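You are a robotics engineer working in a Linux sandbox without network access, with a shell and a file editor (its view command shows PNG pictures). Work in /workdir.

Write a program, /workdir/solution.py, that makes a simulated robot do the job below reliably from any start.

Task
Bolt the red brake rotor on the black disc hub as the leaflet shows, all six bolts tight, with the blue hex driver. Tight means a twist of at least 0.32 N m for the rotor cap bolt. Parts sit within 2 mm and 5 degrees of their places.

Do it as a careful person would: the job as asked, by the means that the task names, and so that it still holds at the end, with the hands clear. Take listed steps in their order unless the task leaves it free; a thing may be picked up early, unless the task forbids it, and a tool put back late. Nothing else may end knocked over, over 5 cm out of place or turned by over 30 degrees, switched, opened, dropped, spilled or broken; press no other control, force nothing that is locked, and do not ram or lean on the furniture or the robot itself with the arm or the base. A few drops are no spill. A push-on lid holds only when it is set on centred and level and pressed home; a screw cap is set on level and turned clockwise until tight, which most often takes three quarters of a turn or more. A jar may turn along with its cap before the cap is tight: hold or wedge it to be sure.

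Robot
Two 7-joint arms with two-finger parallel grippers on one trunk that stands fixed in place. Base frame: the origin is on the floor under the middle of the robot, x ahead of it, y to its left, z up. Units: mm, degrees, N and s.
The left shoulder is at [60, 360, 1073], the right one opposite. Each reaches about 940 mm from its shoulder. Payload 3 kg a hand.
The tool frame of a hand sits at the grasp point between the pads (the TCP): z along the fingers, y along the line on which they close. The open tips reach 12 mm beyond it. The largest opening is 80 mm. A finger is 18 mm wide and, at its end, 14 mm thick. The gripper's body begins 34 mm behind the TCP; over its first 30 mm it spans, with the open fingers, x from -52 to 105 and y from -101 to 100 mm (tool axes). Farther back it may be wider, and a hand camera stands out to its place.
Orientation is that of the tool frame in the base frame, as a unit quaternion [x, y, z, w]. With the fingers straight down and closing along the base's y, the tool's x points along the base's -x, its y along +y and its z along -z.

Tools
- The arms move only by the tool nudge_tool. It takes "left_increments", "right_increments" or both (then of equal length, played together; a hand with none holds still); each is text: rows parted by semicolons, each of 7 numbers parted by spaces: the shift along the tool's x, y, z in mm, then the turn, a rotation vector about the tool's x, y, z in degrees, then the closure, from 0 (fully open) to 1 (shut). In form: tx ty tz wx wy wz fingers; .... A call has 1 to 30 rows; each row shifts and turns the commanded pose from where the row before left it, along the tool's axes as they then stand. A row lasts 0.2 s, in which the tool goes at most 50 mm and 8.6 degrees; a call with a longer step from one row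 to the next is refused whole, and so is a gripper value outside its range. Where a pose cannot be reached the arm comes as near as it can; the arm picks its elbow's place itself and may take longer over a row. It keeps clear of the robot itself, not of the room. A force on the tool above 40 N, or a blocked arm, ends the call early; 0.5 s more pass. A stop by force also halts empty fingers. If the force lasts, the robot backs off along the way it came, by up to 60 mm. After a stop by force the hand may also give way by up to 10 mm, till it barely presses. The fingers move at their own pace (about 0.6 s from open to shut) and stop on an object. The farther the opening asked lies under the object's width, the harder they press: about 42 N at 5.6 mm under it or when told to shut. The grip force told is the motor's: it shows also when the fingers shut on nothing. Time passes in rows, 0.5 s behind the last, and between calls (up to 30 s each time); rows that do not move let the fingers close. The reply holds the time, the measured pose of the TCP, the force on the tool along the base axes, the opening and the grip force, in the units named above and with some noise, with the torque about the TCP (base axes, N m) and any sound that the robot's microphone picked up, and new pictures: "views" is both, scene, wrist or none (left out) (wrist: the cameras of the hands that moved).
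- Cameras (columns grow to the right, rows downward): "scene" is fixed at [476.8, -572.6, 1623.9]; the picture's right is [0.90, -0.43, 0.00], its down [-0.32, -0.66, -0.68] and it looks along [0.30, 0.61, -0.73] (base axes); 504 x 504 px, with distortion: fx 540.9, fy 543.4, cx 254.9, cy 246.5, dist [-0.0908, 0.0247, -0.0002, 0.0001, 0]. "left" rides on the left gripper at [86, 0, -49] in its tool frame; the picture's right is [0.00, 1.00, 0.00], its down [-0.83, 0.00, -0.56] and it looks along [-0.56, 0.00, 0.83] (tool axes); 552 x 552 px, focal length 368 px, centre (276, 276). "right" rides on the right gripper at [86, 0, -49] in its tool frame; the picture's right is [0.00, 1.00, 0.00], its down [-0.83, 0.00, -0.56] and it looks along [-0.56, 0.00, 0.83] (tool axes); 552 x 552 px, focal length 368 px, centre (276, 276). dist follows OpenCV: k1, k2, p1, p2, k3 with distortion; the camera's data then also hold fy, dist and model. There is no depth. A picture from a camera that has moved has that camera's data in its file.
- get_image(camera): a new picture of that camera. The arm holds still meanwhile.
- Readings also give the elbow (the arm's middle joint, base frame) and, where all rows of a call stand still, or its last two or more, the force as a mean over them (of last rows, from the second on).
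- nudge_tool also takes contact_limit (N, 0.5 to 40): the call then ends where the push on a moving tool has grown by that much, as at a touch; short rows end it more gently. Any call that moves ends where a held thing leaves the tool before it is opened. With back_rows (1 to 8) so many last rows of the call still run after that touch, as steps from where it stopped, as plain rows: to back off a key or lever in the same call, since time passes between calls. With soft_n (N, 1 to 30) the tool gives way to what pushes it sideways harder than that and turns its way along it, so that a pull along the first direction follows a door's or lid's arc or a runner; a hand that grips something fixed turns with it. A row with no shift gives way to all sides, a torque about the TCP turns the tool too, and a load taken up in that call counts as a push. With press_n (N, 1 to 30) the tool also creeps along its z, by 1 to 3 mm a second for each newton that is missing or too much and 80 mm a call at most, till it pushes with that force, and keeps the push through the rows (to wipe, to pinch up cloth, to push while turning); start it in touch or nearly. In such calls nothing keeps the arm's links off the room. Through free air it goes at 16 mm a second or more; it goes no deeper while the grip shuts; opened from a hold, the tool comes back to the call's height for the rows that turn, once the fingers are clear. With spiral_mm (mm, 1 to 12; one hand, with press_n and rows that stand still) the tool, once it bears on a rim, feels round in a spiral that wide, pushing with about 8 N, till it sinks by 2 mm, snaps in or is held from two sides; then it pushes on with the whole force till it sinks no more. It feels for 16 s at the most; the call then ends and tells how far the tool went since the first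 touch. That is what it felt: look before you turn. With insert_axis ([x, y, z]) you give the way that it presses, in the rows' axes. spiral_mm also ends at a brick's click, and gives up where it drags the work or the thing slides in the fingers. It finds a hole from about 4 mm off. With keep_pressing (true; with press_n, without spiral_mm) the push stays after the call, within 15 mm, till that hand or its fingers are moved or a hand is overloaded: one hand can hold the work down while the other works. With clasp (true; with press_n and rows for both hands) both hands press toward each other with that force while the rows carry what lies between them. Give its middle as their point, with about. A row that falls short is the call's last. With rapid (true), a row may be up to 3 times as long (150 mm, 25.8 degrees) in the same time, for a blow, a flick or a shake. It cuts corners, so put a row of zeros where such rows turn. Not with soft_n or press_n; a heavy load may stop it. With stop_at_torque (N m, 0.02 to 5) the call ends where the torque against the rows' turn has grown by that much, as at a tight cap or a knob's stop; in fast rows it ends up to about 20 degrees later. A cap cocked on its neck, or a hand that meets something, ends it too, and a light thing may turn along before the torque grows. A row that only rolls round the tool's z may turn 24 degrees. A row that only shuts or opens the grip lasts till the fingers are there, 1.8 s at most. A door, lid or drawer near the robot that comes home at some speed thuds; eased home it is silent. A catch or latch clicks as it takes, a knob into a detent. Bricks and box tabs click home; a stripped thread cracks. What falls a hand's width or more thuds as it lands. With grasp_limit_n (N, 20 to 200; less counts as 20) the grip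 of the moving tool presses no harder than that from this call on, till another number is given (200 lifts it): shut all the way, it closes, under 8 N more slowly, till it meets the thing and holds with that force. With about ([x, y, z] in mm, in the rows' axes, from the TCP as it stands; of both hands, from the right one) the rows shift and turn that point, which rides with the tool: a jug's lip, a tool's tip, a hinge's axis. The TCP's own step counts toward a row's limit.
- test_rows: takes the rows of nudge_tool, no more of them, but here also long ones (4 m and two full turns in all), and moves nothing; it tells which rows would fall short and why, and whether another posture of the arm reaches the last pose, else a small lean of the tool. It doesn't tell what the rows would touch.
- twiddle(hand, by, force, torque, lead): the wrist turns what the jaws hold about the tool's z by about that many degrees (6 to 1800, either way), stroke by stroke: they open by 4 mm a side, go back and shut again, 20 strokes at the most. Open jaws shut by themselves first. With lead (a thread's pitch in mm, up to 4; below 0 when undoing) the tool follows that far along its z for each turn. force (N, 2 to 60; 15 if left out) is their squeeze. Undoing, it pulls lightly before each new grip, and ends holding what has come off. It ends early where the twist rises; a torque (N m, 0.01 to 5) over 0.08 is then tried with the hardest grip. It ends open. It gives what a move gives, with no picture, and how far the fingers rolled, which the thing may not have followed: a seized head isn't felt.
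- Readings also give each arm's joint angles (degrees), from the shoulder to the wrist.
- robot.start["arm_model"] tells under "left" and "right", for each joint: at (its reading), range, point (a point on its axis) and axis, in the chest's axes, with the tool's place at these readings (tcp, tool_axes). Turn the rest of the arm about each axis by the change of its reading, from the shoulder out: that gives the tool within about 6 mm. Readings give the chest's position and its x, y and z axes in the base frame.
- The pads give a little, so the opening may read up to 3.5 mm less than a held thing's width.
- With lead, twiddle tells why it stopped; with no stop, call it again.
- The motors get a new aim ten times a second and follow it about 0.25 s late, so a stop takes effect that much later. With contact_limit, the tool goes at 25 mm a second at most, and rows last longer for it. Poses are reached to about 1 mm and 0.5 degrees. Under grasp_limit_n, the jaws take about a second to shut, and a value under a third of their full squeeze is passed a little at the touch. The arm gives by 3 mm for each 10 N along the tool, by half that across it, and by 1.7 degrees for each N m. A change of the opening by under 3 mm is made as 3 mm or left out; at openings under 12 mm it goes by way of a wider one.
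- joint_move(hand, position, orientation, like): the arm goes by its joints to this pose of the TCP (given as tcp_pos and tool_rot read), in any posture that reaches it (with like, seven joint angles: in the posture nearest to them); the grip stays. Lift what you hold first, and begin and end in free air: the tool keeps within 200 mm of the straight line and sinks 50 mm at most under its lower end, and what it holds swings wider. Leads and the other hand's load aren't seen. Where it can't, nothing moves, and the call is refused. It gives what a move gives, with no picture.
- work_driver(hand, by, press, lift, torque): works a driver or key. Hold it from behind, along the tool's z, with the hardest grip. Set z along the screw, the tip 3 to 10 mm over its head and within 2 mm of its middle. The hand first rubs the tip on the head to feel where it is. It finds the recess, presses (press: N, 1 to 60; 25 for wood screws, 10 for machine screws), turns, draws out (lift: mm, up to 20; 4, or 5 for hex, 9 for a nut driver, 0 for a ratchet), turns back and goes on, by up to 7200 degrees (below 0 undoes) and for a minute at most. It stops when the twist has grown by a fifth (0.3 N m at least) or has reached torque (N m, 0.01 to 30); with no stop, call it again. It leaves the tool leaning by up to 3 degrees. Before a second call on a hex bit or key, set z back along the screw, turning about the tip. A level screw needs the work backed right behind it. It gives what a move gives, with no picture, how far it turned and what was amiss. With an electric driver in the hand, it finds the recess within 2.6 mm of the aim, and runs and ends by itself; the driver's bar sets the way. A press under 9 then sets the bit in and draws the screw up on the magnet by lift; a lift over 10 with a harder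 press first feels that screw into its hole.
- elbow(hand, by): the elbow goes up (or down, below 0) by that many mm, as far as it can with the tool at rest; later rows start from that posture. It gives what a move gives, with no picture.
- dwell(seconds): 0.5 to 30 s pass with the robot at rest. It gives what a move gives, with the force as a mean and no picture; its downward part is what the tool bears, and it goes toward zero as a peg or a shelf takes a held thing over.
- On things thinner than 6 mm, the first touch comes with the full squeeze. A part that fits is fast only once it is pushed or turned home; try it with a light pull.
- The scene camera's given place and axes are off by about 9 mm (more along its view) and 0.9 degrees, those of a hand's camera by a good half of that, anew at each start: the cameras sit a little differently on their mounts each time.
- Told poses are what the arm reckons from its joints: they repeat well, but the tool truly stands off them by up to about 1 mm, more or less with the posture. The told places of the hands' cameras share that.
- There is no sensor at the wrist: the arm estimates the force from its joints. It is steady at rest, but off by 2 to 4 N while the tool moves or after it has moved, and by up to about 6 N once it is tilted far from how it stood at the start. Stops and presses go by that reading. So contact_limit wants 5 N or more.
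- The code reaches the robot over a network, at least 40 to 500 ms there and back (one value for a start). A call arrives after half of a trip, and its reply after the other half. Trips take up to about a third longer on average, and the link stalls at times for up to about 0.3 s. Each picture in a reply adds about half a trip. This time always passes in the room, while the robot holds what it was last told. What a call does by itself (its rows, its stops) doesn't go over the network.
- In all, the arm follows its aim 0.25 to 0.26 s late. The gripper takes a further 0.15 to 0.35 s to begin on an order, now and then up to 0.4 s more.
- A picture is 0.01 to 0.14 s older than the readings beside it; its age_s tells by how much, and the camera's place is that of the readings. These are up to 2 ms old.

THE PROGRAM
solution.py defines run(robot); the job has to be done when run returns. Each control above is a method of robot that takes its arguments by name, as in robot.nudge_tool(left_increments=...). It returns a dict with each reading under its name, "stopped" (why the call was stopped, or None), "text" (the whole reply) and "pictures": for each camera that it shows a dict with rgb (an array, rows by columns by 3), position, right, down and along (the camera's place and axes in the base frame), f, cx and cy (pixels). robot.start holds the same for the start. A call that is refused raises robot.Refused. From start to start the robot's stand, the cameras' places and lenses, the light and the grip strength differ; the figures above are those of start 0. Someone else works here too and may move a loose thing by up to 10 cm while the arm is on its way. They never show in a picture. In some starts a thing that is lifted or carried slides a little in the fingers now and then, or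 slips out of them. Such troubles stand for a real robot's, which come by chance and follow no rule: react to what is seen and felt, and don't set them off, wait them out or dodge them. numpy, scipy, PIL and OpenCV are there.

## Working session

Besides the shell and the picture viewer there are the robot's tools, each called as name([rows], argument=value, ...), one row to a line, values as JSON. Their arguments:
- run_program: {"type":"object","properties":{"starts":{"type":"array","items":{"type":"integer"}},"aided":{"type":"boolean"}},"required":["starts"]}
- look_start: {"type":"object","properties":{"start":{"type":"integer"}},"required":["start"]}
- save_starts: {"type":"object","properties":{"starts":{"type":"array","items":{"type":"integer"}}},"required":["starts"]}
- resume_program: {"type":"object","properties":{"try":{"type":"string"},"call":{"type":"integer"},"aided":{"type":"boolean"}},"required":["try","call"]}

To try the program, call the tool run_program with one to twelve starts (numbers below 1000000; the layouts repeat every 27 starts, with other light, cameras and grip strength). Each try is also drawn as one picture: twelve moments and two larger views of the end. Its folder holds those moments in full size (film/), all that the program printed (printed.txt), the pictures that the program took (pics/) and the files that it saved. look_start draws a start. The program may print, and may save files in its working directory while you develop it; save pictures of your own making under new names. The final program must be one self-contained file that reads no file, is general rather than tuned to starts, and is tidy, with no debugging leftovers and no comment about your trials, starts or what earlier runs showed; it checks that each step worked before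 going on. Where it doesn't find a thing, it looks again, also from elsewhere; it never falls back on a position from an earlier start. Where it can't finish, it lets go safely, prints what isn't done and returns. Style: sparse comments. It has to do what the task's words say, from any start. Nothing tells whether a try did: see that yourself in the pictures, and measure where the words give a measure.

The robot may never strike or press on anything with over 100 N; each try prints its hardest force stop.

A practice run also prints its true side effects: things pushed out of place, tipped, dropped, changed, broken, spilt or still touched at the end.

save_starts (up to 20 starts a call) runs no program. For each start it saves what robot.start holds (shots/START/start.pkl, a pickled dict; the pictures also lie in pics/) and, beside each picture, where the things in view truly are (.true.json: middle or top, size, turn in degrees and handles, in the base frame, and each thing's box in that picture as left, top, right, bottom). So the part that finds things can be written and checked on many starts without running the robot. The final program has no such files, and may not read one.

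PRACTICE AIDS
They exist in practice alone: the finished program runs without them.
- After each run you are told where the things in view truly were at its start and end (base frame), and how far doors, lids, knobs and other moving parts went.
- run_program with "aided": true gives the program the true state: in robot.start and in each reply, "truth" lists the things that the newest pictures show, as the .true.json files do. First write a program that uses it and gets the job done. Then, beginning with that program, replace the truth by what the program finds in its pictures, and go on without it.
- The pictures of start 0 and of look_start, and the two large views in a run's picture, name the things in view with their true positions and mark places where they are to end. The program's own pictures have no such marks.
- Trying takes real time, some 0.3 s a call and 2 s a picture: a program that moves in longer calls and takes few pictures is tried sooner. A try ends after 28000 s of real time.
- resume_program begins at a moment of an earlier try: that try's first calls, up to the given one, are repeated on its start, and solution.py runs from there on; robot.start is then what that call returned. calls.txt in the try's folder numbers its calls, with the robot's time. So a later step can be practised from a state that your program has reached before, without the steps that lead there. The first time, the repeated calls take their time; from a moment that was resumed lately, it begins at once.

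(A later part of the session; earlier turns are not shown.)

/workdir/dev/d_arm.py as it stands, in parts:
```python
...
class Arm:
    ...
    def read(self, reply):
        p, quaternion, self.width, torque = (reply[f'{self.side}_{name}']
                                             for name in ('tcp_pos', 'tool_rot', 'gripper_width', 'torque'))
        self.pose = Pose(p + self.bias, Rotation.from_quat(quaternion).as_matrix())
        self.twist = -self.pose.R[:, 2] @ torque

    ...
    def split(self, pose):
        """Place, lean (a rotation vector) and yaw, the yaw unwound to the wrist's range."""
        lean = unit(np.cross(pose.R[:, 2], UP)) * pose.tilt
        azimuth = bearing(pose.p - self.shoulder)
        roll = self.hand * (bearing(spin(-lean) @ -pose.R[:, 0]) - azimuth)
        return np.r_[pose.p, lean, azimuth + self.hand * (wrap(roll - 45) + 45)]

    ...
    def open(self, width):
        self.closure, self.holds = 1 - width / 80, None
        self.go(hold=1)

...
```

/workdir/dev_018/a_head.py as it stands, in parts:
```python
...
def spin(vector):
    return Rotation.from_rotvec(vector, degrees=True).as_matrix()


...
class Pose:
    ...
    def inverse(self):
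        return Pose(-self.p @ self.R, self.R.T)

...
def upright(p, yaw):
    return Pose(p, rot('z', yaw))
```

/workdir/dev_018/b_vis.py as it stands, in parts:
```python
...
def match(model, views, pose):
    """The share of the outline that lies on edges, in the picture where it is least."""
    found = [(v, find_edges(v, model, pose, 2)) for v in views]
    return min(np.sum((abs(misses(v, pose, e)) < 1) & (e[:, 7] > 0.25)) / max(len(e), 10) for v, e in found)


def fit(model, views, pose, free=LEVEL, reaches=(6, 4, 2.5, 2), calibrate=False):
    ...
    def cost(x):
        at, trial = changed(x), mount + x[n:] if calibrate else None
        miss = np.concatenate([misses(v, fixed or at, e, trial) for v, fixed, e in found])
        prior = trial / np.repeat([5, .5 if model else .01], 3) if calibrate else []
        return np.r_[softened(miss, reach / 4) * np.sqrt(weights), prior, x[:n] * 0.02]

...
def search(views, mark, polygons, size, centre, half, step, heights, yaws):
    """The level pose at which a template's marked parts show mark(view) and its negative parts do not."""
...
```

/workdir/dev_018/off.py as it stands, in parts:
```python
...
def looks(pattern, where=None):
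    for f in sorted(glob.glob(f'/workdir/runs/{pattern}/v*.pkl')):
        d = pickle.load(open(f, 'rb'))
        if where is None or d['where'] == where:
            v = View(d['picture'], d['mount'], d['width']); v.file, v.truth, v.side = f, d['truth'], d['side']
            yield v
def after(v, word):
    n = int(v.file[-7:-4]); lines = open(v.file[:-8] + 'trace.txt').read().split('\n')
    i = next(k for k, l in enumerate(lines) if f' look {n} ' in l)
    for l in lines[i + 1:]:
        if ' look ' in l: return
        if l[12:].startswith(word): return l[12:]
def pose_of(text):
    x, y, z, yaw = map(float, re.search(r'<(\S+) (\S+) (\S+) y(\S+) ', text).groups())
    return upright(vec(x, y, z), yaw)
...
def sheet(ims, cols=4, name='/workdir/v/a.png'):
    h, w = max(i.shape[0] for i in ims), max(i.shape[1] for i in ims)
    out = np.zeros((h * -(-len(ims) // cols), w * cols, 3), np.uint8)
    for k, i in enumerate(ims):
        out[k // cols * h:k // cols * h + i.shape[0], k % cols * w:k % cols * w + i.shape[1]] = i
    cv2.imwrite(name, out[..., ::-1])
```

```bash
cd /workdir; cat dev/e_job.py
```

```text
# ---------------------------------------------------------------- the job

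SHAPES = {
    'hub': np.vstack([circle(5, vec(z=15)), circle(9.5, vec(z=10)), circle(16, vec(z=4)), circle(29, vec(z=-18))]),
    'rotor': np.vstack([circle(r, n=r) for r in (80, 65, 50, 35)]),
    'rack': box((-7, 7), np.linspace(-82, 82, 15), [2]),
    'driver': np.vstack([box(np.arange(-39, 40, 6), (-8, 8), (9.5,)), box((-16, 0, 16), (-16, 0, 16), (-74,))])}
PLATE = [((-57, 57), (-62, 62), np.inf)]
LOOKOUTS = [(vec(), -10), (vec(0, 110), -40), (vec(0, -110), 30), (vec(100), 10), (vec(-100), 0)]
DRIVING_RANGE = 754.0
RIM_GRIPS = [hand_pose(polar(71.2, a, 2), a + side) for a in range(17, 360, 60) for side in (90, -90)]
ORDER = (0, 120, 240, 180, 60, 300)
BOLT_GRIPS = ((0, -3.5), (0, 3.5), (8, 4.0), (15, 4.5))
PECKS = [vec(), vec(), vec(0.6), vec(-0.6), vec(0, 0.6), vec(0, -0.6)]
STARTED, SOCKET, TIP_GAP = 10.0, 2.4, 0.8
WOUND_BACK = 185


def over_head(head, yaw, pitch, offset):
    """The fingertips end just short of a bolt head's underside; the bolt lies offset toward the camera."""
    R = hand_pose(head, yaw, pitch).R
    depth = HEAD_HEIGHT - TIP_GAP - (9 - offset) * np.sin(np.radians(pitch))
    return Pose(head - UP * depth - R @ vec(offset, 0, FINGERTIP), R)


def seen(name, model, view, guess, free=FLAT, reaches=(6, 4, 2.5, 2), least=0.45):
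    pose = fit(model, [view], guess, free, reaches)
    dbg('seen', name, pose, match(model, [view], pose), 'moved', pose.p - guess.p)  #D
    if match(model, [view], pose) < least:
        raise Trouble(f'the {name} is not where it should be')
    return pose


class Job:
    def __init__(self, robot):
        self.left, self.right = Arm(robot, 'left'), Arm(robot, 'right')
        self.at, self.board = {}, None
        self.surveyed = self.mounted = False
        self.slots, self.started, self.tight = list(SLOTS), 0, 0
        self.first_hole, self.height = None, STARTED

    def next_step(self):
        if not self.surveyed:
            return self.survey
        if not self.mounted:
            return self.mount_rotor if self.room_for_hub(self.at['hub'].p) > -5 else self.move_hub
        due, has_driver = 3 if self.tight < 3 else 6, self.right.holds == 'driver'
        if self.started == due and self.tight < due:
            return self.tighten if has_driver else self.take_driver
        if has_driver:
            return self.return_driver
        if self.started < due:
            return self.start_bolt if self.right.holds else self.take_bolt

    def obstacles(self, *without):
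        return np.vstack([pose(SHAPES[name]) for name, pose in self.at.items() if name not in without])

    # ------------------------------------------------------------ finding

    def seek(self, name, arm, centre, find, measure):
        """Looks round centre from one side after another, until a close look bears out what was found."""
        for shift, roll in LOOKOUTS:
            guess = find([arm.look_at(centre + shift, 380, roll)], centre + shift)
            pose = guess and measure(guess)
            if pose:
                self.at[name] = pose
                dbg(name, pose)  #D
                return pose
        raise Trouble(f'the {name} was not found')

    def calibrated(self, arm, model, views, guess):
        before = arm.mount.copy()
        pose = fit(model, views, guess, reaches=(8, 5, 3, 2), calibrate=True)
        dbg('cal', arm.mount, [match(model, [v], pose) for v in views])  #D
        if match(model, views, pose) > 0.5:
            return pose
        arm.mount[:] = before

    def locate_rotor(self, arm, centre, heights, distance, turns):
        def measure(guess):
            views = [arm.look_at(guess.p, distance, *turn) for turn in turns]
            guess = find_rotor(views[:1], guess.p, 40, guess.p[2] + np.arange(-20, 21, 10))
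            return guess and self.calibrated(arm, ROTOR, views, guess)

        return self.seek('rotor', arm, centre, lambda views, at: find_rotor(views, at, 200, heights), measure)

    def locate_rack(self, centre):
        def measure(guess):
            views = [self.right.look_at(guess.p, 240, *turn) for turn in ((0, 15), (-50,), (60,))]
            return self.calibrated(self.right, RACK, views, fit(RACK, views[:1], guess, FLAT, (10, 6)))

        heights = [self.board + RACK_HEIGHT]
        return self.seek('rack', self.right, centre, lambda views, at: find_rack(views, at, 220, heights), measure)

    def locate_driver(self, centre):
        def measure(guess):
            views = [self.right.look_at(guess.p, 180, roll) for roll in (70, 10)]
            pose = fit(HANDLE, views, guess, reaches=(10, 6, 3, 2))
            dbg('handle', match(HANDLE, views, pose))  #D
            return pose if match(HANDLE, views, pose) > 0.5 else None

        heights = [self.board - TIP[2]]
        return self.seek('driver', self.right, centre, lambda views, at: find_driver(views, at, 200, heights), measure)

    def measure_hub(self, arm, guess):
        views = [arm.look_at(guess.p, 170, roll, 8) for roll in (-30, 30)]
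        pose = fit_hub(views, guess)
        dbg('hub', pose, match(HUB_HOLES, views, pose), match(HUB_BODY, views, pose))  #D
        return pose if match(HUB_HOLES, views, pose) > 0.45 else None

    def locate_hub(self, arm, centre):
        z = self.board + HUB_HEIGHT
        return self.seek('hub', arm, vec(centre[0], centre[1], z - 40),
                         lambda views, at: find_hub(views, at, 130, z), lambda guess: self.measure_hub(arm, guess))

    def locate_assembly(self):
        hub = self.at['hub']
        rotor = self.locate_rotor(self.right, hub.p, [hub.p[2] + 2], 190, ((10, 15), (-60,), (90,), (170,)))
        self.at['rotor'] = upright(rotor.p, hub.yaw + wrap(rotor.yaw - hub.yaw, 60))
        self.at['hub'] = self.at['rotor'].moved(-2 * UP)

    def survey(self):
        self.left.park()
        self.right.park()
        if self.mounted:
            self.locate_assembly()
        else:
            rotor = self.locate_rotor(self.left, vec(720, 180, 840), np.arange(800, 881, 16), 235,
                                      ((0, 12), (-50,), (50,)))
            self.board = rotor.p[2] - PEG_HEIGHT
            self.left.floor = self.right.floor = self.board + HUB_HEIGHT + 50
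            self.left.park()
        rack = self.locate_rack(vec(700, -170, self.board))
        if self.right.holds != 'driver':
            self.locate_driver(vec(rack.p[0] + 80, rack.p[1], self.board + 80))
        if not self.mounted:
            self.locate_hub(self.right, (rotor.p + rack.p) / 2 + vec(30))
        self.surveyed = True

    # ------------------------------------------------------------ the hub

    def room_for_plate(self, p):
        yaw = self.at['rack'].yaw
        return gap(PLATE, upright(p, yaw + wrap(self.at['hub'].yaw + 30 - yaw, 60)).inverse()(self.obstacles('hub')))

    def room_for_hub(self, p):
        """The least margin of the hub at p: to the driver's upright reach, the other things and the board's edge."""
        rack = self.at['rack']
        return min(DRIVING_RANGE - level(p - self.right.shoulder), self.room_for_plate(p) - 5,
                   min(level(p - rack(slot)) for slot in SLOTS) - 128, level(p - self.at['driver'].p) - 125,
                   rack.inverse()(p)[0] + 42)

    def move_hub(self):
        hub = self.at['hub']
        places = [p for p in hub.p + box(np.arange(-240, 121, 3), np.arange(-150, 151, 3), [0])
                  if DRIVING_RANGE - 50 < level(p - self.right.shoulder) < DRIVING_RANGE]
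        place = max(places, key=lambda p: min(self.room_for_hub(p), 10) - 0.01 * level(p - hub.p))
        dbg('place', place, self.room_for_hub(place))  #D
        if self.room_for_hub(place) < -2:
            raise Trouble('there is no room for the hub within reach')
        corners = [hub.p + (place - hub.p) * share for share in (0.5, vec(1, 0), vec(0, 1))]
        corner = max(corners, key=lambda corner: min(self.room_for_plate(p) for end in (hub.p, place)
                                                     for p in np.linspace(corner, end, 6, endpoint=False)))
        arm = min(self.left, self.right, key=lambda arm: level(hub.p - arm.shoulder))
        if arm is self.left:
            self.right.park()
            hub = self.measure_hub(arm, hub) or self.locate_hub(arm, hub.p)
        flange = hub.p - UP * 13.3
        grip = Pose(flange, arm.leaned(hand_pose(flange + UP * 25, arm.yaw_at(flange, 0)), flange + UP * 25).R)
        arm.open(80)
        arm.travel(arm.leaned(grip @ Pose(vec(z=-45)), flange), hold=2)
        shift = seen('hub', HUB_BODY + HUB_HOLES, arm.look(), hub, reaches=(4, 2)).p - hub.p
        if arm.touch(grip.moved(shift), 5, 8):
            raise Trouble('the fingers met something over the hub')
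        arm.shut('hub')
        for lift in range(14, 31, 4):
            arm.go(grip.moved(shift + UP * lift), mm=2, hold=6)
            if arm.pose.p[2] > grip.p[2] + 6:
                break
        way = [grip.moved((p - hub.p) * [1, 1, 0] + UP * 14) for p in (corner, place)]
        if arm.go(*way, mm=5, contact_limit=8):
            raise Trouble('the hub met something')
        arm.go(way[-1].moved(-UP * 14), mm=1.5, hold=2)
        arm.open(80)
        arm.go(arm.aim @ Pose(vec(z=-45)), mm=12)
        self.at['hub'] = Pose(place, hub.R)

    # ------------------------------------------------------------ the rotor

    def mount_rotor(self):
        arm = self.left
        self.right.park()
        hub = self.at['hub'] = self.measure_hub(arm, self.at['hub']) or self.locate_hub(arm, self.at['hub'].p)
        rotor = self.at['rotor']
        seat = upright(hub.p + 2 * UP, rotor.yaw + wrap(hub.yaw - rotor.yaw, 60))
        others = self.obstacles('rotor')

        def merit(grip):
            tools = [rotor @ grip, seat @ grip, (rotor @ grip).moved(UP * 140)]
            if not all(map(arm.reaches, tools)):
                return -np.inf
            return min(min(hand_clearance(t, others) for t in tools), 20) - 0.02 * level(tools[0].p - arm.shoulder)

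        grip = max(RIM_GRIPS, key=merit)
        dbg('grip', grip, merit(grip))  #D
        arm.open(28)
        arm.travel((rotor @ grip).moved(UP * 30), hold=2)
        rotor = seen('rotor', ROTOR, arm.look(), rotor)
        if arm.touch(rotor @ grip, 4, 8):
            raise Trouble('the fingers met the rotor')
        arm.shut('rotor')
        arm.go(arm.aim.moved(UP * 20), mm=4)
        arm.travel((seat @ grip).moved(UP * 30), mm=25, degrees=5, hold=2)
        for height in (5, 3):
            view = arm.look()
            grip = seen('rotor', ROTOR, view, view.tool @ grip.inverse(), FREE).inverse() @ view.tool
            if arm.go((seat @ grip).moved(UP * height), mm=3, hold=2, contact_limit=6):
                raise Trouble('the rotor met the hub')
        touched = arm.touch((seat @ grip).moved(-UP * 3), 0.6)
        dbg('set', touched, arm.pose @ grip.inverse())  #D
        if not touched:
            raise Trouble('the hub was not felt under the rotor')
        arm.open(27)
        arm.go(arm.aim.moved(UP * 25), mm=5)
        views = [arm.look_at(hub.p, 190, roll, 5) for roll in (-30, 30)]
        rotor = self.at['rotor'] = fit(ROTOR, views, seat, FREE)
        cap = fit(HUB_BODY[:1], views, hub, (0, 1))
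        dbg('mounted', rotor, match(ROTOR, views, rotor), cap, match(HUB_BODY[:1], views, cap), hub)  #D
        if match(ROTOR, views, rotor) < 0.45 or np.linalg.norm(rotor.p - cap.p - 2 * UP) > 1.2 or rotor.tilt > 1.5:
            raise Trouble('the rotor is not seated')
        self.mounted = True
        arm.park()
        self.locate_assembly()
        self.first_hole = min(HOLES, key=lambda a: abs(wrap(hub.yaw + a - self.at['rack'].yaw + 90)))

    # ------------------------------------------------------------ the bolts

    def hole(self, number, height=0.0):
        """A point over one of the holes, that high above the rotor."""
        return self.at['rotor'](polar(HOLE_RADIUS, self.first_hole + ORDER[number], height))

    def see_rotor(self, view):
        self.at['rotor'] = seen('rotor', ROTOR, view, self.at['rotor'], LEVEL, least=0.4)

    def plan_bolt(self, head, neighbours):
        """How to take this bolt and how to hold it over its hole, clear of everything else."""
        arm, others, hole = self.right, self.obstacles(), self.hole(self.started, STARTED)
        inward = bearing(self.at['rotor'].p - hole)
        for pitch, offset in BOLT_GRIPS:
            places = [over_head(hole, inward + 180 * (offset > 0) + turn, pitch, offset) for turn in (0, 10, -10)]
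            place = next(filter(arm.reaches, places), None)
            picks = [over_head(head, self.at['rack'].yaw + yaw, pitch, offset) for yaw in range(0, 360, 10)
                     if abs(wrap(yaw - 90, 180)) > 15]
            rooms = {p: min(hand_clearance(p.moved(UP * z), others) for z in (0, 15)) for p in picks
                     if arm.reaches(p) and finger_clearance(p, 13.5, neighbours) > 1.9}
            if place and max(rooms.values(), default=0) > 8:
                dbg('plan', pitch, offset, max(rooms.values()))  #D
                return max(rooms, key=lambda p: min(rooms[p], 25) - abs(arm.split(p) - arm.split(place))[6] / 60), place
        raise Trouble('there is no room for the hand at the rack')

    def take_bolt(self):
        arm, rack = self.right, self.at['rack']
        slot, *others = sorted(self.slots, key=lambda slot: -level(rack(slot) - self.at['hub'].p))
        head = rack(slot) + UP * HEAD_HEIGHT
        pick, self.place = self.plan_bolt(head, np.vstack([head + UP * -99] + [rack(circle(4, s + UP * 3)) for s in others]))
        arm.open(13.5)
        arm.travel(pick.moved(UP * 16), hold=2)
        view = arm.look()
        bolt = seen('bolt', HEAD, view, Pose(seen('rack', RACK, view, rack)(slot) + UP * HEAD_HEIGHT), (0, 1), (4, 2))
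        pick = pick.moved(bolt.p - head)
        arm.go(pick.moved(UP * 3), mm=4)
        if not arm.touch(pick.moved(-UP * 4), 0.7) or abs(arm.pose.p[2] - pick.p[2] + TIP_GAP) > 2:
            raise Trouble('the rack was not felt where it was seen')
        dbg('felt', arm.pose.p - pick.p)  #D
        bolt.p[2] += arm.pose.p[2] - pick.p[2] + TIP_GAP
        arm.go(arm.aim.moved(UP * TIP_GAP))
        arm.shut('bolt')
        self.slots = others
        self.bolt = Pose(arm.pose.inverse()(bolt.p) * [1, 0, 1], self.place.R.T)
        arm.go(arm.aim.moved(UP * 13), mm=3)

    def start_bolt(self):
        arm, R = self.right, self.place.R
        arm.travel(Pose(self.hole(self.started, BOLT_LENGTH + 4) - R @ self.bolt.p, R), mm=30, hold=2)
        for miss in PECKS:
            view = arm.look()
            self.see_rotor(view)
            view.hide((view.tool @ self.bolt)(cylinder(3.5, -HEAD_HEIGHT, 0)))
            self.bolt = view.tool.inverse() @ seen('bolt', SHANK, view, view.tool @ self.bolt, (0, 1), (5, 3, 2), 0.2)
            goal = Pose(self.hole(self.started, BOLT_LENGTH) + R @ (miss - self.bolt.p), R)
            arm.settle(goal.moved(UP * 1.5))
            arm.touch(goal.moved(-UP * 6), 0.6)
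            dbg('depth', goal.p[2] - arm.pose.p[2], arm.pose.p - goal.p, self.bolt)  #D
            if goal.p[2] - arm.pose.p[2] > 1.2:
                break
            arm.go(goal.moved(UP * 3), mm=2, hold=2)
        else:
            raise Trouble('the bolt does not enter its hole')
        arm.open(13.5)
        arm.go(arm.aim.moved(UP * 22), mm=4, hold=2)
        view = arm.look()
        self.see_rotor(view)
        head = self.hole(self.started, STARTED)
        if level(seen('bolt', HEAD, view, Pose(head), (0, 1), (4, 2)).p - head) > 1.5:
            raise Trouble('the bolt does not stand in its hole')
        self.started += 1

    # ------------------------------------------------------------ the driver

    def see_driver(self, view):
        """The handle's pose and the tip's place in the hand."""
        handle = seen('driver', HANDLE, view, view.tool @ self.handle, (0, 1, 2))
        tip = seen('bit', SHAFT, view, Pose(handle(TIP), handle.R), (0, 1), (6, 4, 2))
        self.handle, self.tip = view.tool.inverse() @ handle, view.tool.inverse()(tip.p)
        dbg('driver', self.handle, self.tip)  #D

    def take_driver(self):
        arm, driver, others = self.right, self.at['driver'], self.obstacles('driver')
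        grips = [arm.leaned(hand_pose(driver.p + UP * 2, driver.yaw + turn), driver(TIP)) for turn in (0, 180)]
        grip = max(filter(arm.can_roll, grips), key=lambda g: min(hand_clearance(g, others), 20) + arm.split(g)[6] / 200)
        arm.open(40)
        arm.travel(arm.leaned(grip.moved(UP * 40), grip.p), hold=2)
        self.at['driver'] = seen('driver', HANDLE, arm.look(), driver)
        grip = self.at['driver'] @ driver.inverse() @ grip
        if arm.touch(grip, 5, 8):
            raise Trouble('the fingers met the driver')
        arm.shut('driver')
        self.stow, self.handle, tip = arm.pose, Pose(vec(z=2), DOWN), self.at['driver'](TIP)
        self.block = upright(tip + UP * BLOCK_HEIGHT, self.at['rack'].yaw)
        arm.go(*(arm.leaned(grip.moved(UP * z), tip + UP * z) for z in (20, 40, 60)), mm=6, hold=2)
        self.see_driver(arm.look())

    def over_screw(self, point):
        """The hand, wound back for a stroke, with the tip at this point."""
        arm = self.right
        R = hand_pose(point, arm.yaw_at(point, WOUND_BACK)).R
        return arm.leaned(Pose(point - R @ self.tip + UP * 4, R), point).moved(-UP * 4)

    def torque_up(self):
        """Turns on in small steps until the handle prises the fingers apart or the twist is high."""
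        arm = self.right
        rest = arm.twist
        for _ in range(10):
            if not arm.can_roll(arm.aim @ Pose(vec(), rot('z', 3.5))):
                break
            arm.roll(3.5, self.tip, 4, after=3)
            if arm.width > self.slack_width + 0.25 or arm.twist - rest > 0.75:
                return True
        return False

    def draw_bit(self, unwind):
        """A bit under twist sticks in its socket: unwind it first, and pull no harder than a touch."""
        arm = self.right
        for turn in (unwind, 4, -8, 12):
            arm.roll(-turn, self.tip, 6, after=1)
            if not arm.touch(arm.pose.moved(UP * 8), 2, 7):
                return
        raise Trouble('the bit sticks in the bolt')

    def tighten(self):
        arm, number = self.right, self.tight
        arm.travel(self.over_screw(self.hole(number, self.height + 3)), mm=30, hold=2)
        view = arm.look()
        self.see_rotor(view)
        self.see_driver(view)
        self.slack_width, misses_left = arm.width, 3
        for _ in range(20):
            goal = self.over_screw(self.hole(number, self.height + 2))
            arm.aim.p[2] = arm.pose.p[2]
            arm.settle(goal)
            if self.height > HEAD_HEIGHT + 1.5:
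                stopped = arm.roll(300, self.tip, 20, before=[0] * 3, press_n=6, stop_at_torque=0.6)
            else:
                stopped = arm.roll(240, self.tip, 9, before=[0] * 3, press_n=6, stop_at_torque=0.35)
            height = arm.pose(self.tip)[2] + SOCKET - self.hole(number)[2]
            dbg('stroke', self.height, height, stopped)  #D
            engaged = self.height - 2 < height < self.height + 0.9
            if engaged:
                self.height = height
            if engaged and stopped and height < HEAD_HEIGHT + 1 and self.torque_up():
                self.tight, self.height = number + 1, STARTED
                self.draw_bit(11)
                return
            arm.roll(arm.split(arm.aim)[6] - arm.split(goal)[6], self.tip, 24, before=[-5 if stopped else -9, 0])
            if not engaged:
                misses_left -= 1
                if not misses_left:
                    break
                view = arm.look()
                self.see_rotor(view)
                self.see_driver(view)
        raise Trouble('the driver does not take the bolt')

    def return_driver(self):
        arm = self.right

        def at(depth):
            tip = self.block.p - UP * depth
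            return arm.leaned(Pose(tip - R @ self.tip, R), tip)

        R = hand_pose(self.stow.p, arm.split(self.stow)[6]).R
        arm.travel(at(-12), mm=30, hold=2)
        view = arm.look()
        self.see_driver(view)
        self.block = seen('block', BLOCK, view, self.block)
        arm.settle(at(-2))
        if arm.touch(at(5), 1):
            raise Trouble('the driver does not enter its block')
        arm.go(at(20), at(BLOCK_HEIGHT - 3), mm=4, contact_limit=8)
        arm.touch(at(BLOCK_HEIGHT + 3), 1)
        dbg('stowed', arm.pose(self.tip) - self.block.p)  #D
        arm.open(40)
        arm.go(arm.leaned(arm.aim.moved(UP * 35), arm.aim.p), mm=8)


def run(robot):
    job = Job(robot)
    proceed(job)


def proceed(job):
    while step := job.next_step():
        try:
            step()
            mark(job, step.__name__)  #D
        except Trouble as trouble:
            print('Trouble:', step.__name__, trouble)
            failed(job, trouble)  #D
            return
    job.right.park()
```

```bash
cd /workdir; cat dev/z_debug.py dev/off.py
```

```text
# ---------------------------------------------------------------- development only
import pickle, sys, time, traceback
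np.set_printoptions(suppress=True, precision=2, linewidth=220)
LOG, STATE = [], {'calls': 0, 'time': 0.0, 'seen': set(), 'out': open('trace.txt', 'w')}
Pose.__repr__ = lambda s: '<%.2f %.2f %.2f y%.2f t%.2f>' % (*s.p, s.yaw, s.tilt)


def dbg(*items):
    def show(v):
        return '%.2f' % v if isinstance(v, float) else '[%s]' % ' '.join(map(show, v)) if isinstance(v, (list, tuple)) else str(v)
    print('%4d %6.1f' % (STATE['calls'], STATE['time']), *map(show, items), file=STATE['out'], flush=True)


class Spy:
    def __init__(self, robot):
        self.robot, self.start, self.Refused = robot, robot.start, robot.Refused

    def __getattr__(self, name):
        def call(**kw):
            reply = getattr(self.robot, name)(**kw)
            STATE['calls'] += 1
            STATE['time'] = reply.get('time', STATE['time'])
            STATE['reply'] = reply
            if name == 'get_image':
                STATE['picture'] = reply['pictures'][kw['camera']]
                STATE['truth'] = reply.get('truth', [])
            return reply
        return call


_send, _look = Arm.send, Arm.look


def send(self, rows, **options):
    try:
        return _send(self, rows, **options)
    finally:
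        r, s = STATE['reply'], self.side
        dbg('   ', s[0], sys._getframe(1).f_code.co_name, len(rows), self.pose, 'e', self.pose.p - self.aim.p, 'f', r[s + '_ft_force'], 'tw', float(self.twist), 'w', self.width, 'g', r[s + '_grasp_force'],
            (r['stopped'] or '')[:100], 'OUT OF REACH' * ('out of reach' in r['text']), *[l for l in r['text'].split('\n') if 'sound' in l or 'first touch' in l])


def look(self):
    aim = self.aim
    view = _look(self)
    dbg('    look', len(LOG), 'e', view.tool.p - aim.p, Rotation.from_matrix(view.tool.R @ aim.R.T).as_rotvec(degrees=True), 'bias', self.bias)
    LOG.append(dict(side=self.side, mount=self.mount.copy(), width=self.width, truth=STATE['truth'], where=sys._getframe(1).f_code.co_name))
    pickle.dump(dict(LOG[-1], picture=STATE['picture']), open('v%03d.pkl' % (len(LOG) - 1), 'wb'))
    for t in STATE['truth']:
        key = str((t['name'], t['centre'], t['yaw'], t['tilt']))
        if key not in STATE['seen'] and any(w in t['name'] for w in ('brake rotor', 'hub', 'hex', 'bolt')) and t['centre'][2] != 825:
            STATE['seen'].add(key)
            dbg('        TRUE', t['name'], t['centre'], t['yaw'], t['tilt'], t['foot_top_z'])
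    return view


Arm.send, Arm.look = send, look


def failed(job, trouble):
    dbg('##### TROUBLE', trouble)
    print('at call', STATE['calls'], STATE['time'])
    mark(job, 'trouble')
    for camera in ('scene', 'right'):
        for t in job.right.robot.get_image(camera=camera).get('truth', []):
            dbg('        NOW', t['name'], t['centre'], t['yaw'], t['tilt'], t['foot_top_z'])


def mark(job, name):
    dbg('=====', name)
    def plain(v):
        return ('Pose', v.p, v.R) if isinstance(v, Pose) else {k: plain(x) for k, x in v.items()} if isinstance(v, dict) else v
    state = {k: plain(v) for k, v in vars(job).items() if not isinstance(v, Arm)}
    for arm in (job.left, job.right):
        state[arm.side] = {k: plain(v) for k, v in vars(arm).items() if k != 'robot'}
    pickle.dump((STATE['calls'], state), open('state_%04d_%s.pkl' % (STATE['calls'], name), 'wb'))


def restored(robot, state):
    def rich(v):
        return Pose(*v[1:]) if isinstance(v, tuple) and v and isinstance(v[0], str) and v[0] == 'Pose' else {k: rich(x) for k, x in v.items()} if isinstance(v, dict) else v
    STATE['calls'], state = state
    job = Job.__new__(Job)
    for side in ('left', 'right'):
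        arm = Arm.__new__(Arm)
        vars(arm).update(rich(state.pop(side)), robot=robot)
        setattr(job, side, arm)
    vars(job).update(rich(state))
    return job


_run = run


def run(robot):
    _run(Spy(robot))
import glob, pickle, sys, re
exec(''.join(open(f'/workdir/dev/{n}.py').read() for n in ('a_head', 'b_vis', 'c_parts', 'd_arm', 'e_job')))
np.set_printoptions(suppress=True, precision=2, linewidth=220)
Pose.__repr__ = lambda s: '<%.2f %.2f %.2f y%.2f t%.2f>' % (*s.p, s.yaw, s.tilt)
def looks(pattern, where=None):
    for f in sorted(glob.glob(f'/workdir/runs/{pattern}/v*.pkl')):
        d = pickle.load(open(f, 'rb'))
        if where is None or d['where'] == where:
            v = View(d['picture'], d['mount'], d['width']); v.file, v.truth, v.side = f, d['truth'], d['side']
            yield v
def after(v, word):
    n = int(v.file[-7:-4]); lines = open(v.file[:-8] + 'trace.txt').read().split('\n')
    i = next(k for k, l in enumerate(lines) if f' look {n} ' in l)
    for l in lines[i + 1:]:
        if ' look ' in l: return
        if l[12:].startswith(word): return l[12:]
def pose_of(text):
    x, y, z, yaw = map(float, re.search(r'<(\S+) (\S+) (\S+) y(\S+) ', text).groups())
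    return upright(vec(x, y, z), yaw)
def draw(v, parts, scale=3, crop=None):
    im = cv2.resize(v.rgb.astype(np.uint8), None, fx=scale, fy=scale, interpolation=cv2.INTER_CUBIC)
    for model, pose in parts:
        e = find_edges(v, model, pose, 2)
        for uv in v.project(pose(e[:, :3])):
            cv2.circle(im, tuple(np.round((uv + .5) * scale - .5).astype(int)), 1, (0, 255, 0), -1)
    if crop is not None:
        c = (v.project(crop[0]) * scale).astype(int); h = crop[1] * scale
        im = cv2.copyMakeBorder(im, h, h, h, h, cv2.BORDER_CONSTANT)[max(c[1], 0):max(c[1], 0) + 2 * h, max(c[0], 0):max(c[0], 0) + 2 * h]
    return im
def sheet(ims, cols=4, name='/workdir/v/a.png'):
    h, w = max(i.shape[0] for i in ims), max(i.shape[1] for i in ims)
    out = np.zeros((h * -(-len(ims) // cols), w * cols, 3), np.uint8)
    for k, i in enumerate(ims):
        out[k // cols * h:k // cols * h + i.shape[0], k % cols * w:k % cols * w + i.shape[1]] = i
    cv2.imwrite(name, out[..., ::-1])
```

View /workdir/start0/pics/000_scene.png

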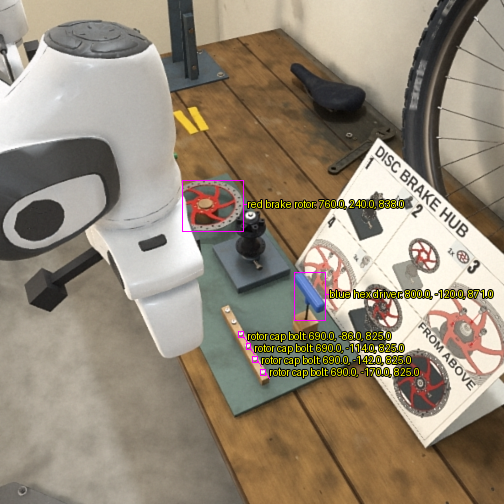

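```bash
cd /workdir; ls runs | tail -30; ls v | head -50; grep -h '#####' runs/022*/trace.txt; ls runs/022_start103 | head -30
```

```text
015_start3
015_start4
015_start5
015_start7
016_start1
017_start0
017_start4
018_start0
018_start1
018_start2
018_start3
018_start4
018_start5
019_start3
020_start3
021_start3
022_start100
022_start101
022_start102
022_start103
022_start104
022_start105
022_start106
022_start107
022_start108
022_start109
022_start110
022_start111
023_start104
024_start108
a.png
b.png
scenes0.png
scenes1.png
scenes2.png
 126  214.8 ##### TROUBLE the driver is not where it should be
  57  104.6 ##### TROUBLE the rotor is not where it should be
  44   81.6 ##### TROUBLE the hub is not in the fingers
  38   60.9 ##### TROUBLE the hub is not in the fingers
 211  405.5 ##### TROUBLE the driver does not take the bolt
 275  607.9 ##### TROUBLE the bolt is not where it should be
  65  114.0 ##### TROUBLE the hub was not felt under the rotor
  43   79.3 ##### TROUBLE the hub is not in the fingers
  49   95.1 ##### TROUBLE the hub was not felt under the rotor
  43   76.4 ##### TROUBLE the hub is not in the fingers
 450 1012.4 ##### TROUBLE the driver does not enter its block
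calls.txt
film
film.png
pics
printed.txt
solution.py
state_0031_survey.pkl
state_0066_mount_rotor.pkl
state_0075_take_bolt.pkl
state_0082_start_bolt.pkl
state_0091_take_bolt.pkl
state_0099_start_bolt.pkl
state_0109_take_bolt.pkl
state_0116_start_bolt.pkl
state_0124_take_driver.pkl
state_0170_tighten.pkl
state_0213_tighten.pkl
state_0253_tighten.pkl
state_0261_return_driver.pkl
state_0270_take_bolt.pkl
state_0277_start_bolt.pkl
state_0286_take_bolt.pkl
state_0293_start_bolt.pkl
state_0302_take_bolt.pkl
state_0310_start_bolt.pkl
state_0318_take_driver.pkl
state_0362_tighten.pkl
state_0393_tighten.pkl
state_0436_tighten.pkl
state_0444_return_driver.pkl
```

```bash
cd /workdir; cp -r dev dev_024; sed -i 's/prior, x\[:n\] \* 0.02\]/prior, x[:n] * 0.25]/' dev/b_vis.py
tail -22 runs/022_start100/trace.txt | cut -c1-200; tail -25 runs/022_start101/trace.txt | cut -c1-200; grep -h "seen rotor" runs/022_start10[3567]/trace.txt | awk '{print $9}' | sort -n | sed -n '1p;5p;20p;$p'; grep -h "seen driver" runs/022*/trace.txt | awk '{print $10}' | sort -n | tr '\n' ' '
```

```text
 127  214.8         NOW rotor cap bolt [734.00 -52.00 936.00] -38.00 0 [929.00 942.00]
 127  214.8         NOW blue hex driver [750.00 -220.00 921.00] -90.00 0 [859.00 984.00]
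 127  214.8         NOW rotor leaflet [910.00 -280.00 933.00] -90.00 0 [800.00 1065.00]
 127  214.8         NOW black disc hub [735.00 -30.00 877.00] -90.00 0 [809.00 945.00]
 127  214.8         NOW rotor job board [690.00 -30.00 824.00] -90.00 0 [800.00 849.00]
 127  214.8         NOW wavy brake rotor [1134.00 -301.00 1172.00] -88.00 75 [1094.00 1250.00]
 127  214.8         NOW green star driver [680.00 429.00 806.00] -90.00 3 [793.00 818.00]
 127  214.8         NOW slotted brake rotor [1075.00 25.00 801.00] -80.00 0 [800.00 802.00]
 128  214.8         NOW red brake rotor [735.00 -30.00 931.00] -90.00 0 [930.00 932.00]
 128  214.8         NOW rotor cap bolt [640.00 -130.00 825.00] -90.00 0 [819.00 832.00]
 128  214.8         NOW rotor cap bolt [640.00 -158.00 825.00] -90.00 0 [819.00 832.00]
 128  214.8         NOW rotor cap bolt [640.00 -186.00 825.00] -90.00 0 [819.00 832.00]
 128  214.8         NOW rotor cap bolt [717.00 -18.00 936.00] -123.00 0 [929.00 942.00]
 128  214.8         NOW rotor cap bolt [755.00 -20.00 936.00] 109.00 0 [929.00 942.00]
 128  214.8         NOW rotor cap bolt [734.00 -52.00 936.00] -38.00 0 [929.00 942.00]
 128  214.8         NOW blue hex driver [750.00 -220.00 921.00] -90.00 0 [859.00 984.00]
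 128  214.8         NOW rotor leaflet [910.00 -280.00 933.00] -90.00 0 [800.00 1065.00]
 128  214.8         NOW black disc hub [735.00 -30.00 877.00] -90.00 0 [809.00 945.00]
 128  214.8         NOW rotor job board [690.00 -30.00 824.00] -90.00 0 [800.00 849.00]
 128  214.8         NOW wavy brake rotor [1134.00 -301.00 1172.00] -88.00 75 [1094.00 1250.00]
 128  214.8         NOW green star driver [680.00 429.00 806.00] -90.00 3 [793.00 818.00]
 128  214.8         NOW slotted brake rotor [1075.00 25.00 801.00] -80.00 0 [800.00 802.00]
  53   98.3     l go 1 <739.27 130.72 840.64 y97.22 t0.00> e [0.45 0.01 0.29] f [1.40 -0.20 -0.10] tw -0.03 w 17.90 g 24.30  
  54   99.2     l go 1 <739.47 130.62 840.94 y97.13 t0.11> e [ 0.65 -0.09  0.59] f [1.80 0.80 1.10] tw -0.07 w 17.90 g 23.50  
  55  100.9     l go 5 <739.07 130.62 860.44 y97.22 t0.16> e [ 0.25 -0.09  0.09] f [0.80 0.00 -2.00] tw -0.23 w 17.90 g 24.10  
  56  104.6     l go 15 <637.47 17.82 964.14 y77.34 t0.16> e [0.55 0.45 0.59] f [1.60 -0.60 -0.60] tw 0.03 w 17.90 g 24.30  
  57  104.6     look 18 e [0.61 0.5  0.69] [-0.16  0.01  0.13] bias [-0.4  -0.65 -0.31]
  57  104.6         TRUE red brake rotor [707.00 3.00 963.00] -90.00 5 [955.00 971.00]
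  57  104.6 seen rotor <706.71 -0.28 960.12 y-31.36 t3.29> 0.28 moved [-0.27 -2.45 -2.15]
  57  104.6 ##### TROUBLE the rotor is not where it should be
  57  104.6 ===== trouble
  58  104.6         NOW red brake rotor [707.00 3.00 963.00] -90.00 5 [955.00 971.00]
  58  104.6         NOW rotor cap bolt [740.00 -186.00 825.00] -90.00 0 [819.00 832.00]
  58  104.6         NOW rotor cap bolt [740.00 -214.00 825.00] -90.00 0 [819.00 832.00]
  58  104.6         NOW black disc hub [707.00 2.00 877.00] -90.00 0 [809.00 945.00]
  58  104.6         NOW rotor job board [790.00 -30.00 824.00] -90.00 0 [800.00 849.00]
  58  104.6         NOW blue hex driver [850.00 -220.00 871.00] -90.00 0 [809.00 933.00]
  59  104.6         NOW red brake rotor [707.00 3.00 963.00] -90.00 5 [955.00 971.00]
  59  104.6         NOW rotor cap bolt [740.00 -130.00 825.00] -90.00 0 [819.00 832.00]
  59  104.6         NOW rotor cap bolt [740.00 -158.00 825.00] -90.00 0 [819.00 832.00]
  59  104.6         NOW rotor cap bolt [740.00 -186.00 825.00] -90.00 0 [819.00 832.00]
  59  104.6         NOW rotor cap bolt [740.00 -214.00 825.00] -90.00 0 [819.00 832.00]
  59  104.6         NOW rotor cap bolt [740.00 -242.00 825.00] -90.00 0 [819.00 832.00]
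  59  104.6         NOW rotor cap bolt [740.00 -270.00 825.00] -90.00 0 [819.00 832.00]
  59  104.6         NOW black disc hub [707.00 2.00 877.00] -90.00 0 [809.00 945.00]
  59  104.6         NOW rotor job board [790.00 -30.00 824.00] -90.00 0 [800.00 849.00]
  59  104.6         NOW blue hex driver [850.00 -220.00 871.00] -90.00 0 [809.00 933.00]
t0.00>
t0.00>
t0.00>
t0.44>
0.12 0.66 0.68 0.73 0.73 0.74 0.76 0.79 0.79 0.80 0.80 0.81 0.83 0.83 0.83 0.83 0.84 0.86 0.86 0.87 0.87 0.88 0.90 0.91 0.94 0.94 0.94 0.94 0.94 0.97 0.97 0.97 0.97 0.97 1.00 1.00 1.00 1.00 
```

```bash
cd /workdir; cat > dev/t24.py <<'EOF'
exec(open('/workdir/dev/off.py').read())
import time
v = list(looks('022_start101'))[-1]
guess = upright(vec(706.98, 2.17, 962.27), -31.36)
inhand = v.tool.inverse() @ guess
print(inhand.p)
t=time.time()
for rx in (0,-6,6,-12,12):
  for ry in (0,-6,6,-12,12):
    for dz in (0,6):
        g = v.tool @ Pose(vec(z=dz), spin([rx, ry, 0])) @ inhand
        p = fit(ROTOR, [v], g, FREE, (8,5,3,2))
        m = match(ROTOR,[v],p)
        if m > 0.45: print(rx, ry, dz, p, round(m,2), Rotation.from_matrix((v.tool.inverse() @ p).R @ inhand.R.T).as_rotvec(degrees=True), (v.tool.inverse() @ p).p - inhand.p)
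print(time.time()-t)
v = list(looks('022_start100'))[-1]
for dz in (0,4,8,12,16):
    p = fit(HANDLE, [v], v.tool @ Pose(vec(z=2+dz), DOWN), (0,1,2))
    print(dz, (v.tool.inverse() @ p), match(HANDLE,[v],p))
    p = fit(HANDLE, [v], v.tool @ Pose(vec(z=2+dz), DOWN), FREE)
    print('   free', (v.tool.inverse() @ p), match(HANDLE,[v],p))
EOF
python3 dev/t24.py; grep -h "seen rotor" runs/022_start10[3567]/trace.txt | awk '{print $10}' | sort -n | tr '\n' ' '
```

```text
[ 0.   71.21  2.01]
0 -6 0 <706.52 2.63 962.81 y-29.73 t4.67> 0.64 [-1.05 -4.55 -1.55] [ 0.34 -0.54 -0.54]
-6 -6 0 <706.68 3.32 963.74 y-29.80 t4.47> 0.51 [-1.46 -4.22 -1.47] [ 1.05 -0.55 -1.47]
-6 -12 0 <706.53 2.61 962.77 y-29.72 t4.69> 0.66 [-1.03 -4.58 -1.56] [ 0.33 -0.54 -0.5 ]
6 -6 0 <706.50 2.22 962.25 y-29.79 t4.88> 0.62 [-0.77 -4.82 -1.49] [-0.05 -0.48  0.01]
2.6044678688049316
0 <0.42 0.20 2.58 y-180.00 t0.00> 0.125
   free <0.36 0.69 7.98 y179.03 t8.04> 0.4186046511627907
4 <1.07 0.03 10.96 y-180.00 t0.00> 0.8648648648648649
   free <0.88 -0.26 9.27 y-179.42 t5.15> 0.6829268292682927
8 <1.12 0.02 10.92 y-180.00 t0.00> 0.8918918918918919
   free <0.59 -0.01 11.44 y-179.90 t1.47> 0.972972972972973
12 <1.12 0.02 10.93 y-180.00 t0.00> 0.8918918918918919
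   free <0.60 -0.01 11.44 y-179.91 t1.47> 0.972972972972973
16 <1.11 0.02 10.94 y-180.00 t0.00> 0.8648648648648649
   free <0.59 -0.01 11.44 y-179.90 t1.48> 0.972972972972973
0.55 0.56 0.57 0.57 0.58 0.58 0.59 0.60 0.60 0.61 0.62 0.62 0.62 0.63 0.63 0.63 0.64 0.65 0.65 0.65 0.66 0.67 0.68 0.68 0.68 0.68 0.68 0.69 0.69 0.70 0.70 0.70 0.70 0.70 0.70 0.70 0.70 0.70 0.71 0.71 0.71 0.71 0.71 0.72 0.72 0.72 0.73 0.74 0.74 0.75 0.75 
```

```bash
cd /workdir; for n in bit bolt rack block hub; do echo $n; grep -h "seen $n" runs/022*/trace.txt | awk '{print $10}' | sort -n | awk '{a[NR]=$1} END {print NR, a[1], a[2], a[3], a[int(NR/10)+1], a[int(NR/2)], a[NR]}'; done
cat > dev/t25.py <<'EOF'
exec(open('/workdir/dev/off.py').read())
for where in ('tighten', 'take_driver', 'return_driver'):
  for v in list(looks('022_start1*', where))[::2]:
    t = after(v, 'driver')
    if not t: continue
    h = pose_of(t); h = Pose(h.p, DOWN)
    tip = np.array(list(map(float, re.search(r'\[(.*)\]', t).group(1).split())))
    f = fit(HANDLE, [v], v.tool @ h, FREE)
    g = v.tool.inverse() @ f
    out = []
    for dx in (-12, -9, -6, -3, 0, 3, 6, 9, 12):
        p = fit(SHAFT, [v], v.tool @ Pose(tip + vec(dx), DOWN), (0, 1), (6, 4, 2))
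        out.append('%5.1f:%.2f' % ((v.tool.inverse()(p.p) - tip)[0], match(SHAFT, [v], p)))
    print(where[:6], v.file[-12:-4], g.p - h.p, g(TIP) - tip, round(match(HANDLE, [v], f), 2), *out)
EOF
python3 dev/t25.py
```

```text
bit
30 0.66 0.69 0.70 0.71 0.94 0.95
bolt
66 0.00 0.48 0.75 0.88 1.00 1.00
rack
22 0.54 0.62 0.65 0.65 0.84 0.95
block
5 0.99 0.99 0.99 0.99 0.99 0.99
hub
8 0.47 0.66 0.68 0.47 0.68 0.71
tighte 103/v037 [-0.1   0.32  1.38] [4.73 1.94 1.27] 0.94  -9.6:0.90  -8.3:0.90  -7.1:0.92  -2.6:0.92   0.0:0.94  -0.0:0.94   4.4:0.82   5.2:0.76  13.0:0.29
tighte 103/v039 [-0.38  0.22  1.41] [4.54 1.35 1.34] 0.88  -8.4:0.90  -7.2:0.92  -6.3:0.92  -4.0:0.92  -0.0:0.95   3.2:0.94   3.2:0.94  -1.3:0.92   9.5:0.39
tighte 103/v053 [-0.01  0.26  1.44] [4.96 1.8  1.3 ] 0.84  -8.3:0.88  -7.7:0.87  -6.3:0.83   0.0:0.80   0.0:0.80   2.5:0.76   4.7:0.64   5.5:0.55   8.2:0.47
tighte 105/v042 [0.2  0.06 0.4 ] [3.62 0.46 0.36] 0.85 -13.0:0.92  -6.4:0.92  -6.4:0.92  -2.8:0.92  -0.0:0.94   1.3:0.90   2.4:0.93   5.8:0.48  12.3:0.33
tighte 105/v044 [0.24 0.1  0.49] [3.98 0.4  0.42] 0.93 -10.5:0.89  -8.8:0.89  -7.5:0.87  -3.5:0.78  -0.0:0.70  -0.1:0.70   1.5:0.70   7.1:0.37   8.6:0.40
tighte 106/v038 [-0.03  0.21  1.3 ] [4.64 0.16 1.19] 0.96  -8.9:0.90  -8.0:0.90  -5.7:0.92  -4.5:0.89   0.0:0.95   0.0:0.95   2.3:0.88   6.0:0.42  10.3:0.35
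tighte 106/v040 [0.02 0.18 1.09] [3.89 0.3  1.01] 0.96  -8.5:0.90  -7.9:0.90  -6.3:0.92  -4.0:0.92   0.0:0.94  -0.1:0.93   2.6:0.83   6.7:0.47   9.4:0.43
tighte 111/v038 [-0.3   0.08  0.06] [-0.79 -0.08  0.06] 0.97 -11.0:0.73  -9.6:0.73  -6.0:0.80  -1.5:0.65  -0.0:0.66   0.0:0.66   1.8:0.59   6.7:0.30   9.8:0.31
tighte 111/v052 [-0.61  0.29  1.86] [4.8  1.53 1.76] 0.93  -9.1:0.88  -8.1:0.88  -7.1:0.88  -3.4:0.88  -0.0:0.92   2.4:0.82   3.9:0.71   4.6:0.67   1.5:0.72
tighte 111/v054 [-0.57  0.31  1.79] [4.43 1.52 1.69] 0.9  -8.3:0.89  -6.9:0.90  -5.5:0.90  -2.8:0.93   0.0:0.95   2.4:0.90   5.8:0.73   5.8:0.75  13.1:0.42
return 103/v040 [-0.13  0.06  0.07] [-0.17  2.54  0.03] 0.97  -7.9:0.90  -6.8:0.92  -4.8:0.92  -4.2:0.92   0.0:0.95   0.1:0.95   6.4:0.54   6.4:0.54   9.2:0.42
return 106/v041 [-0.5  -0.03  0.31] [-0.47 -0.46  0.29] 0.87  -8.2:0.90  -6.5:0.90  -5.3:0.90  -3.7:0.92  -2.1:0.92   1.0:0.94   6.9:0.49   6.8:0.49  10.4:0.43
return 111/v055 [ 0.    0.05 -0.04] [ 0.99  0.27 -0.04] 0.87  -7.1:0.88  -6.0:0.92  -4.2:0.92  -1.8:0.92   0.3:0.92   0.5:0.92   4.5:0.82   5.2:0.82   8.5:0.49
```

```bash
cd /workdir; sed -i 's/prior, x\[:n\] \* 0.25\]/prior, x[:n] * 0.02]/' dev/b_vis.py; for s in 103 105 106 111; do echo $s; grep -E "[0-9] driver <" runs/022_start$s/trace.txt | tail -n +2| cut -c1-120; done; grep -h "stroke" runs/022_start103/trace.txt | awk '{printf "%s/%s ", $5, substr($6,1,1)}'
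```

```text
103
 124  203.6 driver <1.56 0.05 0.80 y-180.00 t0.00> [  1.49   0.21 114.5 ]
 126  208.8 driver <1.57 -0.03 0.85 y180.00 t0.00> [  1.54   0.16 114.55]
 172  316.8 driver <2.22 -0.00 0.33 y180.00 t0.00> [  1.11  -0.07 114.02]
 215  427.5 driver <2.41 -0.01 -0.99 y180.00 t0.00> [  1.33  -0.42 112.72]
 255  527.5 driver <1.46 0.01 -1.55 y180.00 t0.00> [  1.25   0.29 112.15]
 318  627.7 driver <-0.22 0.05 1.24 y-180.00 t0.00> [  0.81   0.14 114.94]
 320  633.1 driver <-0.10 -0.04 1.13 y-180.00 t0.00> [  0.99   0.1  114.82]
 364  741.0 driver <1.29 -0.04 0.54 y180.00 t0.00> [  1.69   0.13 114.24]
 395  837.8 driver <1.99 -0.01 -0.41 y-180.00 t0.00> [  2.06   0.23 113.29]
 438  942.5 driver <2.62 0.02 -0.94 y-180.00 t0.00> [  2.06   0.21 112.76]
105
 157  255.2 driver <-0.07 0.31 1.32 y-180.00 t0.00> [ -0.91  -0.28 115.02]
 159  260.7 driver <-0.58 0.31 1.99 y-180.00 t0.00> [ -1.05  -0.21 115.69]
 198  373.1 driver <-0.75 0.31 1.46 y-180.00 t0.00> [ -1.08  -0.2  115.16]
 203  384.9 driver <-0.69 0.29 1.26 y180.00 t0.00> [ -0.98  -0.21 114.97]
 207  394.7 driver <-0.71 0.30 1.19 y180.00 t0.00> [ -1.15  -0.19 114.89]
106
 139  255.3 driver <0.25 0.06 2.22 y-180.00 t0.00> [  0.55  -0.57 115.95]
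 141  260.9 driver <0.23 0.06 2.29 y180.00 t0.00> [  0.5   -0.43 115.99]
 185  373.9 driver <0.14 0.10 2.09 y180.00 t0.00> [  0.6    0.05 115.79]
 224  482.4 driver <0.28 0.10 1.87 y180.00 t0.00> [  0.74  -0.04 115.57]
 264  589.8 driver <0.64 0.12 1.49 y180.00 t0.00> [ -0.34   0.01 115.21]
111
 129  232.6 driver <0.73 -0.09 1.37 y180.00 t0.00> [ -0.31   0.22 115.07]
 131  238.1 driver <1.06 -0.16 0.99 y-180.00 t0.00> [ -0.05   0.18 114.69]
 172  344.3 driver <0.94 -0.15 0.91 y-180.00 t0.00> [  0.28   0.36 114.6 ]
 211  451.4 driver <0.92 -0.16 0.68 y180.00 t0.00> [  0.69   0.23 114.38]
 251  555.9 driver <0.84 -0.06 0.92 y180.00 t0.00> [  0.7    0.29 114.62]
 317  670.4 driver <1.38 -0.06 1.58 y-180.00 t0.00> [  0.81   0.31 115.28]
 319  676.2 driver <1.99 -0.08 0.94 y180.00 t0.00> [  1.17   0.19 114.64]
 361  784.0 driver <1.27 -0.18 1.13 y180.00 t0.00> [  1.14  -0.   114.83]
 405  898.8 driver <2.25 -0.11 0.91 y180.00 t0.00> [  1.58   0.38 114.61]
 446 1005.9 driver <1.93 -0.06 1.27 y180.00 t0.00> [  0.8    0.27 114.97]
9.35/F 8.64/F 7.96/F 7.34/F 6.84/F 5.86/F 5.04/F 4.64/F 4.65/T 8.51/F 7.69/F 6.90/F 6.10/F 5.68/F 5.09/F 4.48/F 3.68/F 3.39/T 8.90/F 8.29/F 7.50/F 6.89/F 6.09/F 5.49/F 4.79/F 4.28/T 8.93/F 8.13/F 7.23/F 6.63/F 5.83/F 5.02/F 4.63/F 4.13/T 8.79/F 7.99/F 7.39/F 6.59/F 5.79/F 5.09/F 4.49/F 3.99/T 9.17/F 8.27/F 7.79/F 7.09/F 6.28/F 5.68/F 4.87/F 4.77/T 
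```

```bash
cd /workdir; cat > dev/t26.py <<'EOF'
exec(open('/workdir/dev/off.py').read())
ims=[]
for s in ('103','105'):
  for where in ('take_driver', 'tighten', 'return_driver'):
    vs = [v for v in looks('022_start'+s, where) if after(v,'driver')][:2]
    for v in vs:
        ims.append(cv2.resize(v.rgb.astype(np.uint8), (460,460)))
sheet(ims[:8], 4)
EOF
python3 dev/t26.py
```

```text
(no output)
```

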